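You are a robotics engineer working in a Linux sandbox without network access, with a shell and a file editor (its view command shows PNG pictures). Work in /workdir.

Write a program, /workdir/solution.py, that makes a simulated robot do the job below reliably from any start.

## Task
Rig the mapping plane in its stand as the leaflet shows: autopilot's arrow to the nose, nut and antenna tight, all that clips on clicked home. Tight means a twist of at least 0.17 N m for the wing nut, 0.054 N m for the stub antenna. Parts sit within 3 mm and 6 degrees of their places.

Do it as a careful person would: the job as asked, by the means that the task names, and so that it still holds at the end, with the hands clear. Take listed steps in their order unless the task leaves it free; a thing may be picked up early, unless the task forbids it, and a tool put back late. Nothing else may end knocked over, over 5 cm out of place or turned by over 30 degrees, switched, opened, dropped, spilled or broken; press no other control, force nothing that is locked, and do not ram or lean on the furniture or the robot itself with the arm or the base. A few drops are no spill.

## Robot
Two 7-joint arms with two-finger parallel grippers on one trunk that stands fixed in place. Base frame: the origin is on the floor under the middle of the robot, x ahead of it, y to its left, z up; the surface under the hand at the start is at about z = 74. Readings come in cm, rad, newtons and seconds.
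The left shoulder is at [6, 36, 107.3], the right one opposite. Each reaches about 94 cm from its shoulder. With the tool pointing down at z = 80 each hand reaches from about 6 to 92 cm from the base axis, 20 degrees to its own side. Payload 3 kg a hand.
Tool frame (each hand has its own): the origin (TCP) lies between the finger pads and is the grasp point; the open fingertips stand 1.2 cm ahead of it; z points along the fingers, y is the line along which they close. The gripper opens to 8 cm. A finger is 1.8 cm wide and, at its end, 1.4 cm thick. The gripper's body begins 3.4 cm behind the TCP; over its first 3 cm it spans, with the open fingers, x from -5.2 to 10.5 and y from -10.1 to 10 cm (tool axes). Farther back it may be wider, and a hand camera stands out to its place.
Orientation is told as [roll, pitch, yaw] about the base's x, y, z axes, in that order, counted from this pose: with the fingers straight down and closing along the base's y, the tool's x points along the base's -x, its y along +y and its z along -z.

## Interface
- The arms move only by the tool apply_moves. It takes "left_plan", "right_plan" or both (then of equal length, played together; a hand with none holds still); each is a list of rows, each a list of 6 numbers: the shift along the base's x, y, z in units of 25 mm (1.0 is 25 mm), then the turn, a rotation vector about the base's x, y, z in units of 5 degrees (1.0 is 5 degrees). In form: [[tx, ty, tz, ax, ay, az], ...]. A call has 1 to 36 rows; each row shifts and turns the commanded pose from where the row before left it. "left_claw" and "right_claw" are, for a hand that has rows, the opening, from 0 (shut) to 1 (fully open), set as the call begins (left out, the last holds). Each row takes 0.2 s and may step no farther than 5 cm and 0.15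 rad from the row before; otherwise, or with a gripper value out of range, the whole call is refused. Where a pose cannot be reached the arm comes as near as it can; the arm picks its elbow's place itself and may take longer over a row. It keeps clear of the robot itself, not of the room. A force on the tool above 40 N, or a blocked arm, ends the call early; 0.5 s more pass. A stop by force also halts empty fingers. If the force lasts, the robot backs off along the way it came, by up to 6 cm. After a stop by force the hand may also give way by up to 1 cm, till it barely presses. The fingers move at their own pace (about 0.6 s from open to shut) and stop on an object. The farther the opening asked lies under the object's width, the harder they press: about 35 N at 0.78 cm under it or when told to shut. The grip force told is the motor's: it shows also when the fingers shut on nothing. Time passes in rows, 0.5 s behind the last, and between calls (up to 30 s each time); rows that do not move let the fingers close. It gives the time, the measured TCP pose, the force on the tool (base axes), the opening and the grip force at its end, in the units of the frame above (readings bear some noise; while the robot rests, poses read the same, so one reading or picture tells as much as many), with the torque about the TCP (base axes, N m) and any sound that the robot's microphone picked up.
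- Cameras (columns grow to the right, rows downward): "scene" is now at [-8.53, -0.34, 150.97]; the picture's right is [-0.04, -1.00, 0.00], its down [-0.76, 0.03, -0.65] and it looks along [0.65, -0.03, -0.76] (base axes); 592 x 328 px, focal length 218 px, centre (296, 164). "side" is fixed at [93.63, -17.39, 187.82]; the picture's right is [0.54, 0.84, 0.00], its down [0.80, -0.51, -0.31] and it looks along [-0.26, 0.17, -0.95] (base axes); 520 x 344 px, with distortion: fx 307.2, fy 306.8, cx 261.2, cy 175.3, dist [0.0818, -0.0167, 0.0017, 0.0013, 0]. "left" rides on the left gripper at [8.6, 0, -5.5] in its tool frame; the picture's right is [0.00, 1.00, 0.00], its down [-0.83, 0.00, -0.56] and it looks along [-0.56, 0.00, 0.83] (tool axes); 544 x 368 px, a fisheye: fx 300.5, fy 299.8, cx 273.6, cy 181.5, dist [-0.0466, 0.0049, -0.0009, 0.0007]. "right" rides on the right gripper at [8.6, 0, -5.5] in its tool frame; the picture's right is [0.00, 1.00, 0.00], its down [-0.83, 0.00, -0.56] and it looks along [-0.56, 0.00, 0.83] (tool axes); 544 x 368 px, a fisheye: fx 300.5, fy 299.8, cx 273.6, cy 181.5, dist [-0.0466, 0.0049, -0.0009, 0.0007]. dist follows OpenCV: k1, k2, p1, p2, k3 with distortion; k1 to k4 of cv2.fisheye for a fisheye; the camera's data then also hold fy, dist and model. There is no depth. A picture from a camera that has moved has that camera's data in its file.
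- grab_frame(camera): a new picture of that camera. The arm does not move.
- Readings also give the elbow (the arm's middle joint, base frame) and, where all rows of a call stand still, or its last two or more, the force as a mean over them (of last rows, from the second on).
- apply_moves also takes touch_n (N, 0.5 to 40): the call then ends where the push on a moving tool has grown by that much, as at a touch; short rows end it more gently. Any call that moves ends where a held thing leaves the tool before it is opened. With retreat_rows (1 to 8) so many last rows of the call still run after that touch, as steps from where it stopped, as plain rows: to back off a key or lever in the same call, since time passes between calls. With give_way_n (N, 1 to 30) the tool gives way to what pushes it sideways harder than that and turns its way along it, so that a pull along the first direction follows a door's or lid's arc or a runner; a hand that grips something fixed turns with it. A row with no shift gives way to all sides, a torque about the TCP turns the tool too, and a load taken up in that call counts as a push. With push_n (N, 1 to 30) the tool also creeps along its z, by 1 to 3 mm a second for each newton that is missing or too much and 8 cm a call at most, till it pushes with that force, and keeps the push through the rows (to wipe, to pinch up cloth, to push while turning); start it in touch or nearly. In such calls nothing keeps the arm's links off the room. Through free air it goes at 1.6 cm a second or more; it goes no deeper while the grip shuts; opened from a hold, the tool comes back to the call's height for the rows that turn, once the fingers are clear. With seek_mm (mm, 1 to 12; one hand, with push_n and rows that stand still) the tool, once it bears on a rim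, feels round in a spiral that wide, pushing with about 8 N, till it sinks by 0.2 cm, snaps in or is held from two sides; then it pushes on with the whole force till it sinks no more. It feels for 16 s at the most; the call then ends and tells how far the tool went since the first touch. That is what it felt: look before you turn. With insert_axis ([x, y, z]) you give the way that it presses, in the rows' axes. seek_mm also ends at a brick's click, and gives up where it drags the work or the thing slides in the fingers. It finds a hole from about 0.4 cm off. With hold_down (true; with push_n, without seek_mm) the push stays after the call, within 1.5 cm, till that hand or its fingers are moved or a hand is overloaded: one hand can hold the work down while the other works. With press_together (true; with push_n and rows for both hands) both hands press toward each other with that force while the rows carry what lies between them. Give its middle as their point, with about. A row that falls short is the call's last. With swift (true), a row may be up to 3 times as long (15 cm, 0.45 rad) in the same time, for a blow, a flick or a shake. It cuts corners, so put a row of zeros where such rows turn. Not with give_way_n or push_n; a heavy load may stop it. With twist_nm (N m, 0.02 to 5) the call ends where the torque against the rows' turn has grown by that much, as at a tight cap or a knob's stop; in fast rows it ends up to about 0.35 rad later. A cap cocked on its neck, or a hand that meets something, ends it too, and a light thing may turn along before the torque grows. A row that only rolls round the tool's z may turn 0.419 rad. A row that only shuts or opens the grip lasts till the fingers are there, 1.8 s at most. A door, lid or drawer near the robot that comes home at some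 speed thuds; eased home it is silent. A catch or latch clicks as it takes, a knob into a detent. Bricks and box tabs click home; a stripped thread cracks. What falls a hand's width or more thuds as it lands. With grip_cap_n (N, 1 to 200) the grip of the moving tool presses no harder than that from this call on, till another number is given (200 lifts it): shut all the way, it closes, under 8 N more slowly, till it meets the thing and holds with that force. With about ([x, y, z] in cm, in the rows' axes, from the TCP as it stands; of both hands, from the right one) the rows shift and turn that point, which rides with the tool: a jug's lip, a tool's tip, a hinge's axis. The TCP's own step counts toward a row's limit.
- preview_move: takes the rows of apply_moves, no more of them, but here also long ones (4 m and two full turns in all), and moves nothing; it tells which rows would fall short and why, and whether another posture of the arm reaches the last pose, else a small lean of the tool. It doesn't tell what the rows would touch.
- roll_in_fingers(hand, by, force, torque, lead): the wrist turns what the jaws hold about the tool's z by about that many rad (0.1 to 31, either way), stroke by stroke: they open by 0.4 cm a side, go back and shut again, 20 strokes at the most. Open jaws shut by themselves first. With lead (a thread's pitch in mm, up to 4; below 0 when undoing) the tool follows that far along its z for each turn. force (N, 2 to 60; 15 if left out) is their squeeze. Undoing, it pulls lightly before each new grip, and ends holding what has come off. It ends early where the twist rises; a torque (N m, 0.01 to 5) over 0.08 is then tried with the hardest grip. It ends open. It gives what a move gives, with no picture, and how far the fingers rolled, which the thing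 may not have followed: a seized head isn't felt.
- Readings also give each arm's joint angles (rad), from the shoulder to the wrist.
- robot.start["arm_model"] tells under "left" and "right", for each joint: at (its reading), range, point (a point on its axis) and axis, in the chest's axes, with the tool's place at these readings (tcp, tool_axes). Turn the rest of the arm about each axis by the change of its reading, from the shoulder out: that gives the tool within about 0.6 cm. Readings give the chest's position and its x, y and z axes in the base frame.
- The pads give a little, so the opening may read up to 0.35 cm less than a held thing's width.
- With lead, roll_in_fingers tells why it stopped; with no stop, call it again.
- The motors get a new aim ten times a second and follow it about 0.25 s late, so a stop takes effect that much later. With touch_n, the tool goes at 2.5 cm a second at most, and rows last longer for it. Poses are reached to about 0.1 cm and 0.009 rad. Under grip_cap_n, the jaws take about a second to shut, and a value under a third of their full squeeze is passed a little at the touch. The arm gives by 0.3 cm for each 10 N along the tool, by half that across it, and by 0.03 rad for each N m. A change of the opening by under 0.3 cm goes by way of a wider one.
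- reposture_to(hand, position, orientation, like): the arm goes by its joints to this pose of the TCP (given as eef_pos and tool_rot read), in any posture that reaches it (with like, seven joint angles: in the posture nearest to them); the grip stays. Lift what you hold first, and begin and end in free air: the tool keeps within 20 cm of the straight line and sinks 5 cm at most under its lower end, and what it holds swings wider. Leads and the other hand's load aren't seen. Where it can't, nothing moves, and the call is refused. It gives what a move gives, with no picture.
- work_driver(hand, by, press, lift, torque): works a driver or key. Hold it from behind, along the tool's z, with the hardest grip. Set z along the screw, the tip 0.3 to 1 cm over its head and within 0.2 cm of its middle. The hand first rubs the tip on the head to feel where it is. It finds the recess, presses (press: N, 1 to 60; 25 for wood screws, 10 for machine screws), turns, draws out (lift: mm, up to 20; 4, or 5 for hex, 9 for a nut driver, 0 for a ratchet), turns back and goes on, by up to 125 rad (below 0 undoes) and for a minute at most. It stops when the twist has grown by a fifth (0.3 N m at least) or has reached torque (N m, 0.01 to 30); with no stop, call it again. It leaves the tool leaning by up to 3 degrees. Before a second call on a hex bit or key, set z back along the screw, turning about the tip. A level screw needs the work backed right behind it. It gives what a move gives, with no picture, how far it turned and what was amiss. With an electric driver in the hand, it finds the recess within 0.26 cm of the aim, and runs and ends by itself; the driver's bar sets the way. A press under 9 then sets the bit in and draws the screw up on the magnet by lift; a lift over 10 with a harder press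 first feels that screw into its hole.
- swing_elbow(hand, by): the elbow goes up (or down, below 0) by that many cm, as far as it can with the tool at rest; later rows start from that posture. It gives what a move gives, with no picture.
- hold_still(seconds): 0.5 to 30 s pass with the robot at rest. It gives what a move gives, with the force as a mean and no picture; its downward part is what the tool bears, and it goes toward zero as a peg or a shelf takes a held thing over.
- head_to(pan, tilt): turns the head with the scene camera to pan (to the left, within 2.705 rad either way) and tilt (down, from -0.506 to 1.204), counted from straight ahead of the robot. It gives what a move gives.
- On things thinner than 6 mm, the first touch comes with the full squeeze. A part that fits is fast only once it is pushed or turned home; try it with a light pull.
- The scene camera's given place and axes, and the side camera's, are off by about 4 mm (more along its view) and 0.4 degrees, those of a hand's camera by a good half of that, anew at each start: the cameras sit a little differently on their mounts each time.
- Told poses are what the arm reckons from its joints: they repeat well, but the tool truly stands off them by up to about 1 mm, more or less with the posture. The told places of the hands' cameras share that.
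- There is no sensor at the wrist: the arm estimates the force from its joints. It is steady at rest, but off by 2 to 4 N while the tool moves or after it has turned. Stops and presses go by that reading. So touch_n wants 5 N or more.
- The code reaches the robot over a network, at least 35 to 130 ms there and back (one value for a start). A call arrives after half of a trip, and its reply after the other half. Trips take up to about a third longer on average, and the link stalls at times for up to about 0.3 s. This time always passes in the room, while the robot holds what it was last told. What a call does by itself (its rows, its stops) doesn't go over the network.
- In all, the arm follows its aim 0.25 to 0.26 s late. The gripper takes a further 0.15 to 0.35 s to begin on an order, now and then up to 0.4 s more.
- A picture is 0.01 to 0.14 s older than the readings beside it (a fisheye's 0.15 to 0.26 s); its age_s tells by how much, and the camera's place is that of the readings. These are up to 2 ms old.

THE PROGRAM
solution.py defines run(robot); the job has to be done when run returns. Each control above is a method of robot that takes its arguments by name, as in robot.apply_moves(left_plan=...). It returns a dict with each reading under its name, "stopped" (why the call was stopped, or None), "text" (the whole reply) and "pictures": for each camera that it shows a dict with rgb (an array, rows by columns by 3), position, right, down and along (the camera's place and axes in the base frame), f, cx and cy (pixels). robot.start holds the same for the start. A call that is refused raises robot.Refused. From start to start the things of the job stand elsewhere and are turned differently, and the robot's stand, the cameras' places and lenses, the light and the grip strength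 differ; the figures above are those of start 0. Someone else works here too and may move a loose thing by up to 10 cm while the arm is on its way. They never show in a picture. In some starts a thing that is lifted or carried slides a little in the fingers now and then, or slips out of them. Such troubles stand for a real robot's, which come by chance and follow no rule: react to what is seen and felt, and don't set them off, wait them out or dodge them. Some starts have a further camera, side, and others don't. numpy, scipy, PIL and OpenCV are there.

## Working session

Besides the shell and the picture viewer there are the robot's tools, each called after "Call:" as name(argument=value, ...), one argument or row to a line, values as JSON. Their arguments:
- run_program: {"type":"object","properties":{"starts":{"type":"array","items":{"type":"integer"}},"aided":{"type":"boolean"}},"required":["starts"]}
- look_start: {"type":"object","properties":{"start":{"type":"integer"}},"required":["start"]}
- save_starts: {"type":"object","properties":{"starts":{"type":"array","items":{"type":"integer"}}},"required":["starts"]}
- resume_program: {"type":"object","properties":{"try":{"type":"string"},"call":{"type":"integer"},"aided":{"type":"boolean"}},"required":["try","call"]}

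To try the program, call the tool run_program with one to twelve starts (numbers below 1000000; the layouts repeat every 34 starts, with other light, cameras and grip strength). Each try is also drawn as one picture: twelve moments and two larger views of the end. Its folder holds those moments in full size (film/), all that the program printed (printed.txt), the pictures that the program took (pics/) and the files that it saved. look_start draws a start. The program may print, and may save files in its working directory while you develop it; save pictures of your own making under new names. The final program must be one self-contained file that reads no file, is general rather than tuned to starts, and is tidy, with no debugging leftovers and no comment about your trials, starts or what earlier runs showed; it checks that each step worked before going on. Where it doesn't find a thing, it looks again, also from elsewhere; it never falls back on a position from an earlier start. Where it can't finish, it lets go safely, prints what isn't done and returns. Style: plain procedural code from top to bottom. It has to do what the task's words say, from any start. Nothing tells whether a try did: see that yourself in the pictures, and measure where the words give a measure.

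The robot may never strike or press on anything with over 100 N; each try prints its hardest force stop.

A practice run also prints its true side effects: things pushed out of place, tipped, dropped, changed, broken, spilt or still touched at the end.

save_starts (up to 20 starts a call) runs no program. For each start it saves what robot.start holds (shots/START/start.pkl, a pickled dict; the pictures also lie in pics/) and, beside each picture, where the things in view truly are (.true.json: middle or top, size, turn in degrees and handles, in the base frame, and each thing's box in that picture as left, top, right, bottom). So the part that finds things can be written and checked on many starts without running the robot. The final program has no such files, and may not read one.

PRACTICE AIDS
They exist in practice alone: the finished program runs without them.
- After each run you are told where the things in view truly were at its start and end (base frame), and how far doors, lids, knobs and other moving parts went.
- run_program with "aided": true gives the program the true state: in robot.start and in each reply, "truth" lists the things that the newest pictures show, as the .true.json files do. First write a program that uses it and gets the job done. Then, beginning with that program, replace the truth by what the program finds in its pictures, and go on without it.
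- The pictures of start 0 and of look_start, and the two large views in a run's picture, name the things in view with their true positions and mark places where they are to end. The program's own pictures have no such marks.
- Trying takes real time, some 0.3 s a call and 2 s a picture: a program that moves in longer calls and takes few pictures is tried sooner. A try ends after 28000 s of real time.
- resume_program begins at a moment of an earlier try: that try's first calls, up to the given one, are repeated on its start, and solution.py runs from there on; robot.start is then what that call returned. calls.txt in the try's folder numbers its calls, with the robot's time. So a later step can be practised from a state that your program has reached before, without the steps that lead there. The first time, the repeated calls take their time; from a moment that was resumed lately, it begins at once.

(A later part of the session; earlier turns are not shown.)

```bash
cd /workdir && cat src/50_arms.py && sed -n 1,300p src/60_plan.py
```

```text
# ---------------------------------------------------------------- the arms

HANDS = ("left", "right")
SIDE = {"left": 1, "right": -1}
DOWN = np.diag([-1.0, 1.0, -1.0, 1.0])
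WIDEST = 8.0

# All that is known at the moment: the last readings, what each hand was last told, and the things.
job = Record(robot=None, now={}, arms={}, aim={}, opening={}, mount={}, table=74.0, top=None, things=[],
             hand="left", load=None, heard="", last_view=None, bad_spots=[])


class Trouble(Exception):
    """Something did not work, and may be tried again."""


class Hopeless(Exception):
    """The job cannot go on."""


def call(control, **arguments):
    try:
        reply = getattr(job.robot, control)(**arguments)
    except job.robot.Refused as refusal:
        raise Trouble(str(refusal)) from refusal
    job.now.update(reply)
    job.heard += "".join(line for line in reply["text"].splitlines() if line.startswith("heard"))
    return reply


def tool_pose(hand):
    pose = shift(*job.now[hand + "_eef_pos"])
    pose[:3, :3] = Rotation.from_euler("xyz", job.now[hand + "_tool_rot"]).as_matrix()
    return pose @ DOWN


def arm_poses(hand, joints):
    """For rows of joint angles: the tool's poses, and a point on each joint's axis with that axis."""
    arm = job.arms[hand]
    poses = np.tile(arm.chest, (len(joints), 1, 1))
    points, axes = np.zeros((2, len(joints), 7, 3))
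    for k, (point, axis) in enumerate(zip(arm.points, arm.axes)):
        points[:, k], axes[:, k] = poses[:, :3] @ np.r_[point, 1], poses[:, :3, :3] @ axis
        cross = np.cross(np.eye(3), axis)
        angle = (joints[:, k] - arm.at[k])[:, None, None]
        swing = np.sin(angle) * cross + (1 - np.cos(angle)) * (cross @ cross)
        poses[:, :3] += poses[:, :3, :3] @ swing @ np.c_[np.eye(3), -point]
    return poses @ arm.tool, points, axes


def solve_arm(hand, tools):
    """Joint angles with the elbow up for each tool pose, and how strained they are (inf: out of reach)."""
    arm, side = job.arms[hand], SIDE[hand]
    tools = np.asarray(tools)
    outward = tools[:, :2, 3] - carry(arm.chest, arm.points[0])[:2]
    bearing = np.arctan2(outward[:, 1], outward[:, 0])
    yaw = np.arctan2(-tools[:, 0, 1] - tools[:, 1, 0], tools[:, 1, 1] - tools[:, 0, 0])
    low, high = arm.ranges[:, 0] + 0.1, arm.ranges[:, 1] - 0.1
    low[3], low[5] = 0.68, 0.15
    middle = (low[6] + high[6]) / 2
    joints = np.tile([0, 0.5, 0, 1.7, 0, 0.95, 0], (len(tools), 1))
    joints[:, 0], joints[:, 6] = -side * bearing, middle + wrapped(side * (yaw - bearing) - middle)
    ease = np.array([1, 1, 0.05, 1, 1, 1, 1])
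    for _ in range(14):
        poses, points, axes = arm_poses(hand, joints)
        miss = np.hstack([(tools - poses)[:, :3, 3] / 30,
                          np.cross(poses[:, :3, :3], tools[:, :3, :3], axis=1).sum(2) / 2])
        slopes = np.concatenate([np.cross(axes, poses[:, None, :3, 3] - points) / 30, axes], 2) * ease[:, None]
        step = slopes @ np.linalg.solve(slopes.transpose(0, 2, 1) @ slopes + 0.002 * np.eye(6), miss[..., None])
        joints = np.clip(joints + np.clip(ease * step[..., 0], -0.4, 0.4), low, high)
    slack = np.minimum(joints - low, high - joints)
    strain = (np.maximum(1 - slack / 0.4, 0) ** 2).sum(1) + 0.3 * joints[:, 4] ** 2
    return joints, np.where(length(miss) < 0.002, strain, np.inf)


def joints_now(hand):
    return np.array(job.now[hand + "_joint angles"], float)


def rows_through(start, goals, pace):
    """Rows of apply_moves that lead through the poses in steps of so many cm."""
    rows = []
    for goal in goals:
        way, twist = goal[:3, 3] - start[:3, 3], turn_between(start, goal)
        count = int(max(length(way) / pace, length(twist) / 0.145)) + 1
        rows += [(np.r_[way / 2.5, twist / (5 * DEG)] / count).tolist()] * count
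        start = goal
    return rows


def move(hand, goals, pace=4.5, rest=0, opening=None, **options):
    """Lead the tool through the poses, then rest for so many rows. Gives why it was stopped, or None."""
    start = job.aim[hand]
    rows = rows_through(start, goals, pace) + [[0.0] * 6] * rest
    if opening is not None:
        job.opening[hand] = float(np.clip(opening, 0, WIDEST))
        options[hand + "_claw"] = job.opening[hand] / WIDEST
    job.aim[hand] = goals[-1] if len(goals) else start
    for first in range(0, len(rows), 36):
        stopped = call("apply_moves", **{hand + "_plan": rows[first:first + 36]}, **options)["stopped"]
        options.pop(hand + "_claw", None)
        if stopped:
            job.aim[hand] = tool_pose(hand)
            if "row's line" in stopped and len(goals) == 1:
                way = goals[0][:3, 3] - start[:3, 3]
                part = (tool_pose(hand)[:3, 3] - start[:3, 3]) @ way / (way @ way + 1e-9)
                job.aim[hand] = nudged(start, part * np.r_[way, turn_between(start, goals[0])], start[:3, 3])
            return stopped
    if "push_n" in options or length(tool_pose(hand)[:3, 3] - job.aim[hand][:3, 3]) > 1.0:
        job.aim[hand] = tool_pose(hand)
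    return None


def glide(hand, goals, **options):
    """A move through free air that nothing should stop; if it ends off its goal, it is mended once."""
    stopped = move(hand, goals, **options)
    there = tool_pose(hand)
    if not stopped and max(length((there - goals[-1])[:3, 3]), 10 * length(turn_between(there, goals[-1]))) > 0.28:
        note("mended", (there - goals[-1])[:3, 3], turn_between(there, goals[-1]) / DEG)  # DEV
        move(hand, [], rest=1)
        job.aim[hand] = tool_pose(hand)
        stopped = move(hand, goals[-1:], pace=1.0, rest=1)
    if stopped:
        raise Trouble(stopped)


def move_both(goals, opening):
    plans = {hand + "_plan": rows_through(job.aim[hand], [goals[hand]], 4.5) for hand in HANDS}
    count = max(map(len, plans.values())) + 1
    plans = {name: rows + [[0.0] * 6] * (count - len(rows)) for name, rows in plans.items()}
    stopped = call("apply_moves", **plans, left_claw=opening / WIDEST, right_claw=opening / WIDEST)["stopped"]
    for hand in HANDS:
        short = stopped or length(tool_pose(hand)[:3, 3] - goals[hand][:3, 3]) > 1.0
        job.aim[hand], job.opening[hand] = tool_pose(hand) if short else goals[hand], opening


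def reposture(hand, tool, joints):
    """Bring the arm back to its usual posture, in free air."""
    angles = Rotation.from_matrix((tool @ DOWN)[:3, :3]).as_euler("xyz")
    try:
        stopped = call("reposture_to", hand=hand, position=tool[:3, 3].tolist(), orientation=angles.tolist(),
                       like=joints.tolist())["stopped"]
    except Trouble:
        return
    job.aim[hand] = tool_pose(hand) if stopped else tool


def take_view(hand):
    picture = job.robot.grab_frame(camera=hand)["pictures"][hand]
    tool, told = tool_pose(hand), shift(*picture["position"])
    told[:3, :3] = np.transpose([picture[axis] for axis in ("right", "down", "along")])
    opening = job.now[hand + "_gripper_width"]
    image = np.ascontiguousarray(picture["rgb"], np.uint8)
    view = Record(hand=hand, image=image, table=table_colour(image), tool=tool, told=told,
                  load=[(job.load.part.kind, tool @ job.load.held)] if job.load else [],
                  pose=tool @ job.mount[hand] if hand in job.mount else told,
                  lens=[float(picture[name]) for name in ("f", "fy", "cx", "cy")] + list(map(float, picture["dist"])),
                  fingers=finger_poses(job.opening[hand] if abs(job.opening[hand] - opening) < 0.12 else opening))
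    job.last_view = view
    return view


# ---------------------------------------------------------------- room for the hand

MAP_CELL, MAP_STEP, MAP_TOP = 0.15, 0.11, 238
MAP_CORNER, MAP_SIZE = np.array([10.0, -84.0]), (760, 1120)
MARGINS = (0.15, 0.5, 1.0, 1.7)


def shell(solids, spacing):
    """Points on the faces of convex solids."""
    points = np.vstack([cover(corners[face], spacing) for corners in solids for face in ConvexHull(corners).simplices])
    points = np.vstack([*solids, points])
    return points[thinned(points, spacing)].astype(np.float32)


FINGER_POINTS = shell([corners for _, corners in SHAPES["finger"][0]] + [box(span(0.88), (0, 1.4), (0, 1.2))], 0.3)
BODY_POINTS = shell([np.vstack([box(span(2.1), span(10.1), [-3.4]), box(span(3.1), span(10.4), (-6.5, -11.0))]),
                     box((-5.2, -2.5), span(1.7), (-7.7, -3.9)),
                     carry(shift(9.15, 0, -6.25) @ turn(y=-0.6), box(span(1.1), span(1.2), span(1.0))),
                     mirrored([(2.5, 0.6, -8.0), (2.5, 0.6, -9.0), (8.6, 0.6, -6.1), (8.6, 0.6, -7.0)])], 0.7)
KEY_POINTS = BODY_POINTS[BODY_POINTS[:, 2] > -7.8][spread_out(BODY_POINTS[BODY_POINTS[:, 2] > -7.8], 90)]
WRIST_POINTS = shell([post(0, 0, [(5.5, -11.0), (5.5, -28.0)], 10)], 2.0)
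BALL_POINTS = shell([post(0, 0, [(2.5, -6.0), (5.5, -3.5), (6.5, 0), (5.5, 3.5)], 8)], 2.2)


def map_cells(points):
    cells = ((points[..., :2] - MAP_CORNER) / MAP_CELL + 0.5).astype(np.int32)
    return np.clip(cells[..., 0], 0, MAP_SIZE[0] - 1), np.clip(cells[..., 1], 0, MAP_SIZE[1] - 1)


def height_maps(things):
    """How high the things stand over the table, grown by each of the margins."""
    return drawn_maps(tuple((kind, tuple(pose.ravel())) for kind, pose in things))


@functools.lru_cache(8)
def drawn_maps(things):
    heights = np.zeros(MAP_SIZE, np.uint8)
    for kind, pose in things:
        points = carry(np.reshape(pose, (4, 4)), MODELS[kind].skin)
        steps = np.clip(np.round((points[:, 2] - job.table) / MAP_STEP), 1, MAP_TOP).astype(np.uint8)
        np.maximum.at(heights, map_cells(points), steps)
    left, top, columns, rows = cv2.boundingRect(heights)
    used = np.s_[max(top - 12, 0):top + rows + 12, max(left - 12, 0):left + columns + 12]
    maps = np.zeros((len(MARGINS), *MAP_SIZE), np.uint8)
    for k, margin in enumerate(MARGINS):
        size = 2 * round(margin / MAP_CELL) + 1
        grown = cv2.dilate(heights[used], cv2.getStructuringElement(cv2.MORPH_ELLIPSE, (size, size)))
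        maps[k][used] = grown + (grown > 0) * np.uint8(0.7 * margin / MAP_STEP)
    return maps


def gap_maps(things):
    """The height maps, each with the floor and the roof of the gap under the plane."""
    aloft = [carry(pose, MODELS[kind].corners)[:, 2].min() > job.table + 2.5 for kind, pose in things]
    mirror = shift(z=2 * job.table + MAP_TOP * MAP_STEP) @ np.diag([1, 1, -1, 1])
    floors = height_maps([thing for thing, high in zip(things, aloft) if not high])
    roofs = MAP_TOP - height_maps([(kind, mirror @ pose) for kind, pose in itertools.compress(things, aloft)])
    return np.stack([height_maps(things), floors, roofs], 1)


def margins_kept(points, maps):
    """For rows of points, how many of the maps all of a row lie above, or in the gap of."""
    cells, steps = map_cells(points), (points[..., 2] - job.table) / MAP_STEP
    if maps.ndim == 3:
        return sum((steps >= heights[cells]).all(-1).astype(int) for heights in maps)
    return sum(((steps >= heights[cells]) | (steps >= floor[cells]) & (steps < roof[cells])).all(-1).astype(int)
               for heights, floor, roof in maps)


def placed(poses, points):
    """The points carried by each of the poses."""
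    poses = np.asarray(poses, np.float32)
    return np.asarray(points, np.float32) @ poses[:, :3, :3].transpose(0, 2, 1) + poses[:, None, :3, 3]


def finger_points(opening):
    return np.vstack([carry(finger, FINGER_POINTS) for finger in finger_poses(min(opening, WIDEST))])


def arm_is_clear(hand, tools, joints, maps):
    """Whether the wrist and the forearm, which bulges toward the other arm, pass over all things."""
    _, points, axes = arm_poses(hand, joints)
    wrist, forearm, inward = points[:, 4], points[:, 3] - points[:, 4], -SIDE[hand] * axes[:, 5]
    balls = [(wrist + part * forearm + bulge * inward)[:, None] + size * BALL_POINTS
             for part, bulge, size in ((0, 0, 1), (0.2, 0, 1), (0, 8.7, 0.8), (0.17, 7.5, 0.65))]
    return margins_kept(np.concatenate(balls + [placed(tools, WRIST_POINTS)], 1), maps[3:]) > 0


def slant(tools):
    return np.arccos(np.clip(-tools[..., 2, 2], -1, 1))


def still_open(costs):
    """The indices of the finite costs, in batches."""
    indices = np.flatnonzero(costs < np.inf)
    return [indices[first:first + 200] for first in range(0, len(indices), 200)]


def stance_costs(hand, tools, width, maps):
    """How awkward each tool pose is around a thing so wide (inf: no reach or no room), and the joints."""
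    tools, fingers = np.asarray(tools), finger_points(width + 0.5)
    joints, across = np.zeros((len(tools), 7)), np.maximum(-SIDE[hand] * tools[:, 1, 3], 0)
    costs = np.where((across > 28) | (slant(tools) > 70 * DEG), np.inf, 0.015 * across)
    for pose in job.bad_spots:
        costs += 3 * (length((tools - pose)[:, :2, 3]) < 3) * (np.abs(tools - pose)[:, :3, :3].max((1, 2)) < 0.2)
    for points, lowest, grown, prices in ((KEY_POINTS, 0.3, maps[1:2], [0]), (fingers, 0.03, maps[:3], [1.2, 0.3, 0]),
                                          (BODY_POINTS, 0.3, maps[1:], [1.0, 0.3, 0])):
        for some in still_open(costs):
            there = placed(tools[some], points)
            costs[some] += np.take([np.inf, *prices],
                                   margins_kept(there, grown) * (there[..., 2].min(1) > job.table + lowest))
    for some in still_open(costs):
        joints[some], strain = solve_arm(hand, tools[some])
        costs[some] += np.where(arm_is_clear(hand, tools[some], joints[some], maps), strain, np.inf)
    return costs, joints


# ---------------------------------------------------------------- grips and seats

SEATING, MOVING, RIGHTING, TURNING, ASKEW, PRESSING = "seating", "moving", "righting", "turning", "askew", "pressing"


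def grip(width, floor, x=0.0, y=0.0, angles=(90,), rise=0, cost=0.0, uses=(SEATING, MOVING, RIGHTING)):
    """Where a part may be held: the fingers close along one of the angles and reach down to the floor."""
    ways = [(turn(z=angle * DEG) @ turn(y=rise * DEG))[:3, 0] * sign for angle in angles for sign in (1, -1)]
    return Record(width=width, floor=floor, point=np.array([x, y, floor + 0.85]), ways=ways, cost=cost, uses=uses)


def askew_grips(long, wide, top, xs=(0,), most=90, rises=(0, 10, -10, 20, -20)):
    """For tight corners: the jaws catch the top of a block at any angle, and turn it as they close."""
    grips = []
    for x, angle, rise, bite in itertools.product(xs, range(90 - most, 91 + most, 10), rises, (1.1, 0.6)):
        along, across = np.abs([np.cos(angle * DEG), np.sin(angle * DEG)]) + 1e-6
        width = min(long * along + wide * across, (wide + 2.4 * along) / across, (long + 2.4 * across) / along)
        slope = np.sin(abs(rise) * DEG)
        off = abs(angle - 90) if most < 90 else min(angle % 90, -angle % 90)
        if width < 7.4 and (not x or abs(angle - 90) < 60):
            grips.append(grip(width + 1.7 * slope, max(top - bite - slope * width / 2, 0.15), x, 0, [angle], rise,
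                              0.04 * off + 0.08 * abs(rise) + 2 * (1.1 - bite), [ASKEW]))
    return grips


def box_grips(long, wide, top, floor, xs=(0,)):
    return ([grip(wide, floor, uses=(SEATING, MOVING)), grip(long, floor, angles=[0], cost=0.2, uses=[MOVING]),
             grip(wide, 0.6 * top - 0.85, uses=[RIGHTING]), grip(long, 0.6 * top - 0.85, angles=[0], uses=[RIGHTING])]
            + askew_grips(long, wide, top, xs))


ROUND = range(0, 180, 15)


def disc_grips(wide, floor):
    return [grip(wide, floor, angles=ROUND)] + [
        grip(wide + 0.02 * abs(rise), 0.6, angles=range(0, 180, 6), rise=rise, cost=0.08 * abs(rise), uses=[ASKEW])
        for rise in (6, -6, 11, -11)]


WINGS = (("green wing", 1), ("red wing", -1))
GRIPS = {
    "battery": box_grips(5.2, 3.2, 3.3, 2.1, (0, 1.5, -1.5)),
    "camera": box_grips(3.0, 3.6, 3.3, 2.1),
    "autopilot": box_grips(2.8, 3.0, 3.2, 2.5),
    "hatch": [grip(5.6, floor, x, cost=0.06 * x * x + floor - 0.7, uses=(MOVING, RIGHTING, SEATING)[:3 - (abs(x) > 3)])
              for x in (0, 2.5, -2.5, 5, -5) for floor in (0.7, 1.5)] + [grip(2.3, 0.3, x, rise=90, uses=[RIGHTING])
                                                                         for x in span(2.5)],
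    "gps": disc_grips(3.2, 0.25),
    **{wing: [grip(2.3, 1.4, -0.6, way * 9.2), grip(1.9, 1.3, -0.6, way * 16.5, cost=1.0),
              grip(6.95, -0.6, 0.2, way * 26.3, [0], uses=[TURNING]),
              grip(7.4, -0.6, 0.15, way * 21, [0], uses=[RIGHTING])] for wing, way in WINGS},
    "clamp": [grip(5.4, 0.17), grip(7.6, 0.17, angles=[0], cost=2.5, uses=[MOVING])]
    + [grip(5.4, 0.17, x, cost=0.6, uses=[MOVING]) for x in span(2)],
    "nut": disc_grips(2.5, 0.3) + [grip(2.5, 0.85, angles=ROUND, cost=1.0, uses=[MOVING])],
    "servo": box_grips(2.3, 1.2, 2.3, 1.1),
    "pod": [grip(2.4, 1.32, -0.4), grip(2.4, 1.32, 0.6, uses=[TURNING])] + askew_grips(9.0, 2.4, 2.4, (0.3, -2.4), 40)
    + [grip(2.4, 1.32, x, rise=rise, cost=0.3 + 0.03 * abs(rise), uses=[MOVING])
       for x in (0.3, -2.4) for rise in (0, 12, -12, 21, -21)]
    + [grip(2.4, 1.32, -2.8, rise=side * rise, uses=[RIGHTING])
       for rise in (30, 42, 52, 58, 64, 75) for side in (1, -1)],
    "winglet": [grip(0.5, 2.2, 0.5), grip(0.5, 3.6, 1.2, cost=0.6), grip(0.5, 4.5, 1.6, cost=1.2, uses=[MOVING]),
                grip(4.2, 0.38, 0.1, angles=[0], uses=[RIGHTING]), grip(5.4, 1.8, 1.2, rise=90, uses=[ASKEW])]
    + askew_grips(3.0, 0.5, 5.0, [1.5], 50),
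    "tailplane": [grip(5.0, 0.15, y=y, angles=[0], cost=0.3 * abs(y)) for y in (0, 1.0, -1.0)]
    + [grip(5.1, 0.15, 0.22, -1.7 * way, [17.3 * way], cost=2.5, uses=[SEATING]) for way in (1, -1)]
    + [grip(1.0, 0.8, 0.4, uses=[PRESSING])],
    "fin": [grip(0.6, 4.6, 0.7), grip(0.6, 6.2, 1.3, cost=0.6), grip(0.6, 7.2, 1.6, cost=1.2, uses=[MOVING]),
            grip(4.8, 0.6, angles=[0], uses=[RIGHTING]), grip(3.5, 3.6, 0.8, angles=[0], rise=13, uses=[ASKEW])]
    + askew_grips(3.2, 0.6, 7.5, [1.4], 50),
    "antenna": [grip(1.1, 4.1, angles=ROUND, uses=(SEATING, MOVING)),
                grip(0.95, 4.9, angles=ROUND, cost=1.0, uses=[MOVING]),
                grip(1.2, 2.2, angles=ROUND, uses=(MOVING, RIGHTING))],
}
TILTS = np.array([turn(y=angle * DEG) for angle in (0, 8, -8, 16, -16, 24, -24, 30, -30, 36, -36, 41, -41, 46, -46,
                                                    54, -54)])
PAD_CORNERS = box(span(0.88), [0], (-0.5, 1.2))


def seat(kind, base, x, y, z, depth, turns=(0,), leans=(0,), tilt=31):
    """A step of the leaflet: the part's place on its base, how deep it goes in, and the turns that look alike.

    At the end of the arms' reach the part may go in at one of the leans, and the hand may tilt on it.
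    """
    return Record(kind=kind, base=base, place=shift(x, y, z), depth=depth, turns=[turn(z=a * DEG) for a in turns],
                  leans=np.multiply(leans, DEG), tilt=tilt * DEG)


EITHER_WAY, ANY_WAY = (0, 180), range(0, 360, 15)
STEPS = [seat("battery", "fuselage", -15.6, 0, 4.35, 1.8, EITHER_WAY),
         seat("camera", "fuselage", -10.9, 0, 4.35, 1.8, EITHER_WAY),
         seat("autopilot", "fuselage", -7.35, 0, 4.35, 1.8),
         seat("hatch", "fuselage", -12.0, 0, 6.17, 2.4, EITHER_WAY),
         seat("gps", "hatch", 0, 0, 2.37, 0.9, ANY_WAY),
         *[seat(wing, "fuselage", 0, 0, 8.58, 2.0) for wing, _ in WINGS],
         seat("clamp", "fuselage", 0, 0, 9.78, 1.85, EITHER_WAY),
         seat("nut", "fuselage", 0, 0, 10.58, 1.05, ANY_WAY, tilt=2),
         *[seat("servo", wing, -0.6, way * 16.49, 1.38, 0.8, EITHER_WAY) for wing, way in WINGS],
         *[seat("pod", wing, -0.6, way * 9.2, 1.36, 0.8) for wing, way in WINGS],
         *[seat("winglet", wing, -0.6, way * 26.58, 1.4, 0.8) for wing, way in WINGS],
         seat("tailplane", "fuselage", 16.02, 0, 7.95, 2.0, leans=(0, 4, 7, 9, 11, 13, 15), tilt=47),
         seat("fin", "fuselage", 16.02, 0, 8.75, 1.2, tilt=47),
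         seat("antenna", "fuselage", 7.8, 0, 8.7, 0.9, ANY_WAY, (0, 1.5, 3, 4), tilt=2)]
TWIST = {"nut": 0.17, "antenna": 0.054}
CLIPS = ("hatch", "gps", "pod", "winglet", "fin")


def grip_poses(hold, pose):
    """The tool poses that take a thing at this pose by one of its grips."""
    tools = np.zeros((0, 4, 4))
    for closing in hold.ways @ pose[:3, :3].T:
        if abs(closing[2]) < 0.38:
            along = (closing * closing[2] - UP) / np.sqrt(1 - closing[2] ** 2)
            upright = shift(*carry(pose, hold.point))
            upright[:3, :3] = np.transpose([np.cross(closing, along), closing, along])
            tools = np.vstack([tools, upright @ TILTS @ shift(z=-0.35)])
    if is_upright(pose):
        tools[:, :3, 3] += np.outer(hold.floor - placed(inverse(pose) @ tools, PAD_CORNERS)[..., 2].min(1), pose[:3, 2])
    lowest = placed(tools, PAD_CORNERS)[..., 2].min(1) - np.abs(tools[:, 2, 1]) * (hold.width / 2 + 1.7)
    tools[:, 2, 3] += np.maximum(job.table + 0.1 - lowest, 0)
    return tools[(lowest > job.table - 0.15) | (ASKEW not in hold.uses)]


def is_covered(kind, pose, others, margin):
    """Whether a wing or the tailplane reaches over the thing, or within this margin of it."""
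    points = carry(pose, MODELS[kind].skin[MODELS[kind].skin_picks])
    return any(hidden_by(MODELS[other], place, points, points[0] + 1e4 * UP, margin).any()
               for other, place in others if other.endswith(("wing", "tailplane"))
               and carry(place, MODELS[other].middle)[2] > points[:, 2].mean() + 0.5)


def pick_options(kind, pose, others, use, count, tilt=np.pi):
    """For each hand and grip, the best tool poses that take the thing, with their costs and joints."""
    if is_covered(kind, pose, others, 0.1):
        return []
    maps, options = height_maps(others), []
    with_itself = height_maps([(kind, pose)])[1:2]
    for hold in (hold for hold in GRIPS[kind] if use in hold.uses):
        tools = grip_poses(hold, pose)
        tools = tools[-tools[:, :3, 2] @ pose[:3, 2] >= np.cos(tilt)]
        for hand in HANDS:
            costs, joints = stance_costs(hand, tools, hold.width, maps)
            costs += hold.cost + 1.5 * slant(tools) + 0.15 * (hand != job.hand)
            best = np.argsort(costs)[:np.isfinite(costs).sum()]
            best = best[margins_kept(placed(tools[best], BODY_POINTS), with_itself) > 0][:count]
            if len(best):
                options.append(Record(hand=hand, hold=hold, tools=tools[best], costs=costs[best], joints=joints[best]))
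    return sorted(options, key=lambda option: option.costs[0])


def moving_use(pose):
    return MOVING if is_upright(pose) else RIGHTING


def pick_cost(kind, pose, others):
    options = [] if is_covered(kind, pose, others, 1.2) else pick_options(kind, pose, others, moving_use(pose), 1)
    return options[0].costs[0] if options else np.inf


def carry_plans(pose, options, goals, others, strict=0.5):
    """Ways to take a thing from its pose to one of the goals, the best first.

    goals are pairs of a pose and its cost; strict weighs the tool's slant there.
    """
    maps, plans = height_maps(others), []
    for option in options if goals else ():
        ends = (np.array([goal for goal, _ in goals]) @ inverse(pose) @ option.tools[:, None]).reshape(-1, 4, 4)
        costs, joints = stance_costs(option.hand, ends, option.hold.width, maps)
        swing = np.abs(joints - np.repeat(option.joints, len(goals), 0)).max(1)
        costs += (option.costs[:, None] + [cost for _, cost in goals]).ravel() + strict * slant(ends) ** 2 + 0.1 * swing
        plans += [Record(hand=option.hand, hold=option.hold, tool=inverse(pose) @ option.tools[k // len(goals)],
                         goal=goals[k % len(goals)][0], cost=costs[k]) for k in np.flatnonzero(costs < np.inf)]
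    return sorted(plans, key=lambda plan: plan.cost)


# ---------------------------------------------------------------- planning ahead

def poses_of(*left_out):
    return [(thing.kind, thing.pose) for thing in job.things
            if thing.pose is not None and not any(thing is other for other in left_out)]
```

```bash
cd /workdir && sed -n 300,560p src/60_plan.py; cat sim.py | head -80
```

```text
def thing_called(kind):
    return next(thing for thing in job.things if thing.kind == kind)


def loose_parts():
    return [thing for thing in job.things if thing.kind in GRIPS and not thing.seated and thing.pose is not None]


def middle_of(thing):
    return thing.last_seen if thing.pose is None else carry(thing.pose, MODELS[thing.kind].middle)


def seat_pose(step):
    base = thing_called(step.base)
    if base.seated:
        return base.pose @ step.place
    return seat_pose(next(other for other in STEPS if other.kind == step.base)) @ step.place


def seat_plans(part, pose, others):
    """Ways to take the part straight to its seat."""
    step = STEPS[part.step]
    options, home = pick_options(part.kind, pose, others, SEATING, 32, step.tilt), seat_pose(step)
    for angle in step.leans:
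        leaning = raised(home, 5 * angle) @ turn(y=-angle)
        plans = carry_plans(pose, options, [(leaning @ alike, 60 * angle) for alike in step.turns], others, 6.0)
        if plans:
            return plans
    return []


def rigged_up_to(number):
    """The things that stay, with the plane as it is before this step."""
    return ([(kind, pose) for kind, pose in poses_of() if kind not in GRIPS]
            + [(step.kind, seat_pose(step)) for step in STEPS[:number]])


def would_be_shut_in(part, number):
    """Whether this step would leave a loose part hard to get at."""
    step = STEPS[number]
    if number < 3 or not near_to([(step.kind, seat_pose(step))], part.kind, part.pose, 22.0):
        return False
    after = pick_cost(part.kind, part.pose, rigged_up_to(number + 1))
    return after > 2.2 and after >= pick_cost(part.kind, part.pose, rigged_up_to(number)) + 0.8


def room_around(others):
    """For each map cell, how far it is to the nearest thing or to the table's edge."""
    free = job.top & (height_maps(others)[0] == 0)
    return cv2.distanceTransform(free.astype(np.uint8), cv2.DIST_L2, 3) * MAP_CELL


def free_places(part, stance, count):
    """Poses and costs for the part, standing that way up, at so many bare spots in each strip of the table."""
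    model, target = MODELS[part.kind], carry(seat_pose(STEPS[part.step]), MODELS[part.kind].middle)
    rigged = rigged_up_to(len(STEPS))
    room = room_around(rigged + poses_of(part))
    headroom = room_around([(kind, pose) for kind, pose in rigged if kind != "rest"])
    spots = np.array(list(itertools.product(range(36, 85, 2), range(-62, 63, 2), [job.table])))
    worth = (0.4 * np.minimum(room[map_cells(spots)] - model.radius, 5)
             + 0.2 * np.minimum(headroom[map_cells(spots)], 12)
             - 0.02 * (length(spots - middle_of(part)) + length(spots - target))
             - sum(length(spots - place) < model.radius + 14 for place in part.keep_off) * 3.0)
    centred, places = shift(*-carry(stance, model.middle)[:2]) @ stance, []
    for strip in (0, 1, 2, 3) * count:
        best = np.where(np.digitize(spots[:, 1], (-27, 0, 27)) == strip, worth, -np.inf).argmax()
        spot, value = spots[best], worth[best]
        worth[length(spots - spot) < 9] = -np.inf
        for angle in np.arange(0, 360, 30) * DEG:
            goal = shift(*spot) @ turn(z=angle) @ centred
            spare = room[map_cells(carry(goal, model.skin[model.skin_picks]))].min()
            if spare > 1.0:
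                places.append((goal, 0.3 * max(3 - spare, 0) - value))
    return places


def rocking_path(kind, pose, tool):
    """Tool poses that let a leaning part, which pivots between the fingers, down onto its foot."""
    corners, twist = carry(pose, MODELS[kind].corners), np.r_[0, 0, 0, turn_between(pose, at_rest(kind, pose))]
    straighten, pivot, path = -0.4 * twist * (length(twist) > 45 * DEG), corners[corners[:, 2].argmin()], []
    for share in np.linspace(0, 1, int(length(twist) / (2.5 * DEG)) + 2):
        rocked, there = nudged(SAME, share * twist, pivot), nudged(tool, share * straighten, tool[:3, 3])
        there[:3, 3] = carry(rocked, tool[:3, 3]) + (pivot[2] - carry(rocked, corners)[:, 2].min()) * UP
        path.append(raised(there, max(job.table + 0.1 - carry(there, PAD_CORNERS)[:, 2].min(), 0)))
    return path


def turning_plans(part, pose, others):
    """Ways to turn a long part over: it is taken by one end, stood on the other, and let down beyond that."""
    options, goals = pick_options(part.kind, pose, others, TURNING, 40), []
    for (goal, cost), angle in itertools.product(free_places(part, SAME, 4) if options else (), (1.1, 1.25, 1.4)):
        along = MODELS[part.kind].middle - options[0].hold.point
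        leaning = resting(part.kind, goal, np.sin(angle) * np.round(along / length(along)) - np.cos(angle) * UP)
        goals.append((raised(leaning, job.table), cost + 4 * angle))
    return [plan for plan in carry_plans(pose, options, goals, others)[:80]
            for way in [rocking_path(part.kind, plan.goal, plan.goal @ plan.tool)[::-5]]
            if np.isfinite(stance_costs(plan.hand, way, WIDEST, height_maps(others))[0]).all()]


def righting_plans(part, pose, others):
    """Ways to give a fallen part a quarter turn: taken with the hand tilted one way, set down tilted the other."""
    if lean(pose) > 130 * DEG and any(TURNING in hold.uses for hold in GRIPS[part.kind]):
        return turning_plans(part, pose, others)
    if lean(pose) > 130 * DEG or part.kind == "hatch" and abs(pose[2, 1]) > 0.7:
        downs = [down for down in SIDES if down in FALLEN.get(part.kind, ()) and abs(pose[2, :3] @ down) < 0.7]
    else:
        downs = [-UP]
    askew = 0.9 if part.kind == "pod" else 0.15
    shorts = (19, 30, 40) if part.kind == "pod" or 105 * DEG < lean(pose) < 130 * DEG else (0, 7, 13, 16, 19)
    options, plans = pick_options(part.kind, pose, others, RIGHTING, 400), []
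    for down in np.array(downs):
        fitting, goals = [], []
        for option in options:
            level = np.abs(option.tools[:, :3, 1] @ np.transpose([UP, pose[:3, :3] @ down])).max(1) < askew
            if level.any():
                fitting.append(changed(option, tools=option.tools[level], costs=option.costs[level],
                                       joints=option.joints[level]))
        for goal, cost in free_places(part, resting(part.kind, SAME, down), 3) if fitting else ():
            for short in np.radians(shorts):
                leaning = resting(part.kind, goal, np.cos(short) * down - np.sin(short) * pose[2, :3])
                goals.append((raised(leaning, job.table), cost + 6 * short + 36 * short ** 2))
        plans += carry_plans(pose, fitting, goals, others)
    return sorted(plans, key=lambda plan: plan.cost)


def best_onward(part, plans):
    """Of ways to set a part down, the best one from whose end it can go on toward its seat in its turn."""
    later = rigged_up_to(part.step) + [(other.kind, other.pose) for other in loose_parts() if other.step > part.step]
    plans = list({id(plan.goal): plan for plan in plans[::-1]}.values())
    plans.sort(key=lambda plan: plan.cost)
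    totals = []
    for plan in plans:
        pose = raised(at_rest(part.kind, plan.goal), job.table)
        upright = is_upright(pose)
        onward = seat_plans(part, pose, later) if upright else righting_plans(part, pose, poses_of(part))
        totals.append(plan.cost + (onward[0].cost if onward else np.inf) + 9 * is_covered(part.kind, pose, later, 2.0))
        if np.isfinite(totals).sum() >= (8 if upright else 3) and (min(totals) < plan.cost + 4 or not upright):
            break
    return plans[np.argmin(totals)] if plans else None


def righting_plan(part, others):
    return None if is_upright(part.pose) else best_onward(part, righting_plans(part, part.pose, others))


def aside_plan(part, others, use=None):
    """The best way to set a part down, the same way up, on bare table."""
    options = pick_options(part.kind, part.pose, others, use or moving_use(part.pose), 4)[:4]
    goals = free_places(part, raised(at_rest(part.kind, part.pose), 0.2), 4) if options else []
    return best_onward(part, carry_plans(part.pose, options, goals, others))


def askew_plan(part, others):
    return aside_plan(part, others, ASKEW)


def bearing_points(part):
    """The foot of a part, and places on its top that lie over it."""
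    skin, rest = carry(part.pose, MODELS[part.kind].skin), at_rest(part.kind, part.pose)
    heights = (carry(rest, MODELS[part.kind].skin) if length(turn_between(part.pose, rest)) < 20 * DEG else skin)[:, 2]
    foot = skin[heights < heights.min() + 0.2]
    points = np.vstack([foot.mean(0) + share * (foot[spread_out(foot, count)] - foot.mean(0))
                        for share, count in ((0, 1), (0.35, 4), (0.7, 8), (0.87, 4))])
    points = points[thinned(points - points[0], 0.6)]
    points[:, 2] = [skin[length((skin - point)[:, :2]) < 0.7, 2].max(initial=0) for point in points]
    return foot, points


def fingertip_poses(opening):
    """Tool poses that set the lowest fingertip on the origin."""
    rises = (4, -4, 12, -12, 22, -22) if opening else (0, 12, -12, 22, -22)
    tools = np.vstack([turn(z=yaw * DEG) @ DOWN @ TILTS[:15] @ turn(x=rise * DEG)
                       for yaw in range(0, 360, 10) for rise in rises])
    tips = placed(tools, box(span(0.61), span(1.43 + opening / 2), [1.2]))
    bearing = tips[..., 2:] < tips[..., 2:].min(1, keepdims=True) + 0.01
    tools[:, :3, 3] = -(tips * bearing).sum(1) / bearing.sum(1)
    return tools


def open_ways(part, others):
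    """The best few straight shifts over bare table after which the part can be gripped, with their costs."""
    outline, ways = carry(part.pose, MODELS[part.kind].skin[MODELS[part.kind].skin_picks]), []
    gaps = gap_maps(others)[:2]
    for way in np.vstack([ring(0, 0, 0, distance, 16) for distance in (2.0, 4.0, 6.5, 9.0, 13.0, 18.0, 24.0)]):
        if length(way) > 10 and len(ways) > 11:
            break
        track = outline + 0.2 * UP + np.linspace(0.6 / length(way), 1, 15)[:, None, None] * way
        spare = margins_kept(track, gaps)
        if spare.all() and (np.diff(spare) >= 0).all() and spare[-1] == 2 and job.top[map_cells(track)].all():
            cost = pick_cost(part.kind, shift(*way) @ part.pose, others) + 0.012 * way @ way
            if cost < np.inf:
                ways.append((cost, way))
    return sorted(ways, key=lambda pair: pair[0])[:12]


def slide_plan(part, others, opening=0.0):
    """A way to slide a low or fallen part, under a fingertip, to where it can be gripped.

    Where the plane is in the way from above, the hand comes down at an entry farther out and reaches in under it.
    """
    (foot, spots), turns = bearing_points(part), fingertip_poses(opening)
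    if spots[:, 2].max() > job.table + 4 and is_upright(part.pose):
        return None
    points, tools = np.repeat(spots, len(turns), 0), np.tile(turns, (len(spots), 1, 1))
    tools[:, :3, 3] += points
    tops, gaps, plans = height_maps(others), gap_maps(others), []
    with_itself = gap_maps([*others, (part.kind, part.pose)])
    first = np.array([stance_costs(hand, tools, opening, gaps)[0] + 3 * slant(tools) for hand in HANDS])
    for cost, way in open_ways(part, others) if first.min() < np.inf else ():
        ahead, astray, _ = ((points - middle_of(part)) @ turn(z=np.arctan2(way[1], way[0]))[:3, :3]).T
        tipping = 0.9 * (points[:, 2] - job.table) - ((foot @ way).max() - points @ way) / length(way)
        costs = cost + first + np.abs(astray) + 0.5 * np.maximum(-ahead, 0) + 6 * np.maximum(tipping, 0)
        for hand, row in zip(HANDS, costs):
            best = np.argsort(row)[:min(300, np.isfinite(row).sum())]

            def costs_at(eighths, maps, lift=0.0):
                return np.array([stance_costs(hand, shift(*k / 8 * way + lift * UP) @ tools[best], opening, maps)[0]
                                 for k in eighths])

            from_above = costs_at(range(0, 9, 2), tops)
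            entries = np.isfinite(from_above).argmax(0) / 4
            totals = row[best] + (costs_at(range(1, 8), gaps).sum(0) + from_above[-1]) / 8
            if entries.any():
                totals += np.where(entries, 3 + costs_at(range(8), with_itself, 0.6).mean(0), 0)
            plans += [Record(hand=hand, tool=inverse(part.pose) @ tools[k], opening=opening, way=way, entry=entry * way,
                             cost=total) for k, entry, total in zip(best, entries, totals) if total < np.inf]
    return min(plans, key=lambda plan: plan.cost, default=None)


def corner_plan(part, others):
    """A finger of the open hand gets farther into a corner than the shut pair."""
    return slide_plan(part, others, WIDEST)


def clearing_plan(part, waiting=()):
    """The next move toward having a part upright and easy to get at: the part to move, and how."""
    part.keep_off, waiting = [middle_of(other) for other in waiting], (*waiting, part)
    near = [other for other in loose_parts() if not any(other is one for one in waiting)
            and near_to([(other.kind, other.pose)], part.kind, part.pose, 11.0)]
    near.sort(key=lambda other: length(carry(other.pose, MODELS[other.kind].skin) - middle_of(part)).min())
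    for planner in (righting_plan, aside_plan, askew_plan, slide_plan, corner_plan):
        plan = planner(part, poses_of(part))
        if plan:
            return part, plan
        if planner is not righting_plan and near and len(waiting) < 4 and planner(part, poses_of(part, *near)):
            hindrance = next(other for count, other in enumerate(near, 1)
                             if count == len(near) or planner(part, poses_of(part, *near[:count])))
            move = clearing_plan(hindrance, waiting)
            if move:
                return move
    return None
from dev import *
import dev
st=pickle.load(open('shots/0/start.pkl','rb')); dev.survey=lambda:0; begin(Record(start=st)); WW=pickle.load(open('worlds.pkl','rb'))
def pick(part,plan):
    job.load=Record(part=part,plan=plan,tilt=slant(part.pose@plan.tool)/DEG,cost=0); job.hand=plan.hand
def down(goal): l=job.load; print(f'[{l.part.kind} t{l.tilt:.0f}'+(' ASKEW %.1f'%l.plan.hold.cost+str(l.plan.hold.ways[0].round(1))+' f%.1f'%l.plan.hold.floor)*(ASKEW in l.plan.hold.uses)+']',end=' '); l.part.pose=raised(at_rest(l.part.kind,goal),job.table); job.load=None; lean(goal)%(np.pi/2)>.3 and print(f"L{lean(goal)/DEG:.0f} s{slant(goal@l.plan.tool)/DEG:.0f}",end=" ")
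def put(step,part,plan):
    pick(part,plan); goal=plan.goal
    l=job.load; l.part.pose=seat_pose(step); l.part.seated=True; job.load=None
    if l.plan.cost>4.5 or lean(goal)>.02: print(f'{l.part.kind}({l.plan.cost:.1f} t{l.tilt:.0f} L{lean(goal)/DEG:.0f})',end=' ')
def sl(part,plan): print(f'[SLIDE {part.kind} {length(plan.way):.0f} o{plan.opening:.0f} {"UNDER"*bool(plan.entry.any())} t{slant(part.pose@plan.tool)/DEG:.0f}]',end=' '); part.pose=shift(*plan.way)@part.pose
dev.pick_up,dev.set_down,dev.put_in,dev.slide=pick,down,put,sl
def play(W):
    job.things=[new_thing(*w) for w in W]; job.top=np.zeros(MAP_SIZE,bool); F=W[0][1]
    a,b=map_cells(np.array([[F[0,3]-25.5,F[1,3]-70],[F[0,3]+47,F[1,3]+70]])); job.top[a[0]:a[1],b[0]:b[1]]=1
    for n in {t.step for t in loose_parts()}: part_for(n)
    for n,step in enumerate(STEPS):
        if not any(t.kind==step.kind for t in loose_parts()): job.things.append(new_thing(step.kind,seat_pose(step))); job.things[-1].seated=True; job.things[-1].step=n; continue
        try:
            for i in range(14):
                advance(n)
                if n not in steps_left(): break
            else: raise Trouble('loop')
        except Trouble as e:
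            p=part_for(n); print('!!FAIL',step.kind,e,middle_of(p).round(),end=' '); p.pose=seat_pose(step); p.seated=True
if __name__=='__main__':
  for s in map(int,sys.argv[1:]):
    if s in WW: t=time.time(); print(s,end=': '); play(WW[s]); print('%.0fs'%(time.time()-t),flush=True)
```

```bash
cd /workdir && ls runs/029_start5 && for s in 3 39 5 7; do echo == $s; grep -n -i -E "slide|TROUBLE|slid " runs/029_start$s/log.txt | cut -c1-200 | head -30; done
```

```text
calls.txt
film
film.png
log.txt
pics
printed.txt
solution.py
state05.pkl
state06.pkl
state07.pkl
state09.pkl
state15.pkl
v001.png
v002.png
v003.png
v004.png
v005.png
v006.png
v007.png
v008.png
v009.png
v010.png
v011.png
v012.png
v013.png
v014.png
v015.png
v016.png
v017.png
v018.png
v019.png
v020.png
v021.png
v022.png
v023.png
v024.png
v025.png
v026.png
v027.png
v028.png
v029.png
v030.png
v031.png
v032.png
v033.png
v034.png
v035.png
v036.png
v037.png
v038.png
v039.png
v040.png
v041.png
v042.png
v043.png
v044.png
v045.png
v046.png
v047.png
v048.png
v049.png
v050.png
v051.png
v052.png
v053.png
v054.png
v055.png
v056.png
v057.png
v058.png
v059.png
v060.png
v061.png
v062.png
v063.png
v064.png
v065.png
v066.png
v067.png
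v068.png
v069.png
v070.png
v071.png
v072.png
v073.png
v074.png
v075.png
v076.png
v077.png
v078.png
v079.png
v080.png
v081.png
v082.png
v083.png
v084.png
v085.png
v086.png
v087.png
v088.png
v089.png
v090.png
v091.png
v092.png
v093.png
v094.png
v095.png
v096.png
v097.png
v098.png
v099.png
v100.png
v101.png
v102.png
v103.png
v104.png
v105.png
v106.png
v107.png
v108.png
v109.png
v110.png
v111.png
v112.png
v113.png
v114.png
v115.png
v116.png
v117.png
v118.png
v119.png
v120.png
v121.png
v122.png
v123.png
v124.png
v125.png
v126.png
v127.png
v128.png
v129.png
v130.png
v131.png
v132.png
v133.png
v134.png
v135.png
v136.png
v137.png
v138.png
v139.png
v140.png
v141.png
v142.png
v143.png
v144.png
v145.png
v146.png
v147.png
v148.png
v149.png
v150.png
v151.png
v152.png
v153.png
v154.png
v155.png
v156.png
v157.png
v158.png
v159.png
v160.png
v161.png
v162.png
v163.png
v164.png
v165.png
v166.png
v167.png
v168.png
v169.png
v170.png
v171.png
v172.png
v173.png
v174.png
views.pkl
== 3
158:slide clamp right [9.18 -22.17 0.00] entry [0.00 -0.00 0.00] 0.00 tilt 32.10
186:slid 0.36
292:slide nut left [4.97 12.01 0.00] entry [2.49 6.01 0.00] 0.00 tilt 45.59
301:TROUBLE the nut is not where it was
328:slide nut left [9.19 9.19 0.00] entry [2.30 2.30 0.00] 0.00 tilt 41.00
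340:TROUBLE the finger slipped off the nut
370:slide nut left [4.97 12.01 0.00] entry [2.49 6.01 0.00] 0.00 tilt 49.90
377:TROUBLE the nut is not where it was
== 39
218:TROUBLE there is no way to get at the nut
244:TROUBLE there is no way to get at the nut
268:TROUBLE there is no way to get at the nut
492:slide servo left [9.19 9.19 0.00] entry [2.30 2.30 0.00] 0.00 tilt 36.59
507:TROUBLE the finger slipped off the servo
529:slide servo left [6.89 16.63 0.00] entry [1.72 4.16 0.00] 0.00 tilt 37.69
554:slid 0.89
555:slide servo left [0.00 24.00 0.00] entry [0.00 12.00 0.00] 8.00 tilt 46.13
568:TROUBLE the finger slipped off the servo
628:TROUBLE the servo is not where it was
678:TROUBLE the servo is not where it was
698:TROUBLE there is no way to get at the servo
719:slide servo left [0.00 24.00 0.00] entry [0.00 24.00 0.00] 8.00 tilt 36.19
748:slid 0.45
== 5
50:TROUBLE the clamp is not where it was
255:TROUBLE stopped in row 6 (right hand): the held thing left the tool; the commanded pose is now the measured one
310:slide pod left [-9.00 0.00 0.00] entry [-0.00 0.00 0.00] 0.00 tilt 26.67
326:TROUBLE stopped in row 6 (left hand): the force on the tool passed its limit at 40 N (the readings are from after the stop); the commanded pose is now the measured one
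348:slide pod left [-6.01 -2.49 0.00] entry [-0.00 -0.00 0.00] 0.00 tilt 16.00
364:slid 0.85
393:slide clamp left [-16.63 -6.89 0.00] entry [-0.00 -0.00 0.00] 0.00 tilt 19.91
417:slid 0.97
432:TROUBLE stopped in row 7 (left hand): the held thing left the tool; the commanded pose is now the measured one
491:slide servo left [4.97 12.01 0.00] entry [2.49 6.01 0.00] 0.00 tilt 41.00
505:TROUBLE the finger slipped off the servo
554:TROUBLE the servo is not where it was
587:TROUBLE stopped in row 24 (left hand): the held thing left the tool; the commanded pose is now the measured one
619:TROUBLE the servo is not where it was
644:slide servo left [0.00 13.00 0.00] entry [0.00 13.00 0.00] 0.00 tilt 42.42
663:slid 0.92
735:slide tailplane right [6.89 -16.63 0.00] entry [0.00 -0.00 0.00] 0.00 tilt 0.00
753:TROUBLE stopped in row 6 (right hand): the force on the tool passed its limit at 40 N (the readings are from after the stop); the commanded pose is now the measured one
== 7
254:TROUBLE there is no way to get at the nut
284:TROUBLE there is no way to get at the nut
313:TROUBLE there is no way to get at the nut
406:slide nut right [6.01 -2.49 0.00] entry [0.00 -0.00 0.00] 0.00 tilt 26.97
418:TROUBLE the finger slipped off the nut
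448:slide nut right [3.70 -1.53 0.00] entry [0.00 -0.00 0.00] 0.00 tilt 23.34
461:TROUBLE stopped in row 4 (right hand): the force on the tool passed its limit at 40 N (the readings are from after the stop); the commanded pose is now the measured one
495:slide nut right [6.01 -2.49 0.00] entry [0.00 -0.00 0.00] 0.00 tilt 32.11
507:TROUBLE the finger slipped off the nut
559:slide nut right [0.77 -1.85 0.00] entry [0.00 -0.00 0.00] 0.00 tilt 26.97
572:slid 0.00
669:TROUBLE there is no way to get at the nut
698:TROUBLE there is no way to get at the nut
727:TROUBLE there is no way to get at the nut
751:TROUBLE there is no way to get at the nut
774:TROUBLE there is no way to get at the nut
805:TROUBLE there is no way to get at the nut
```

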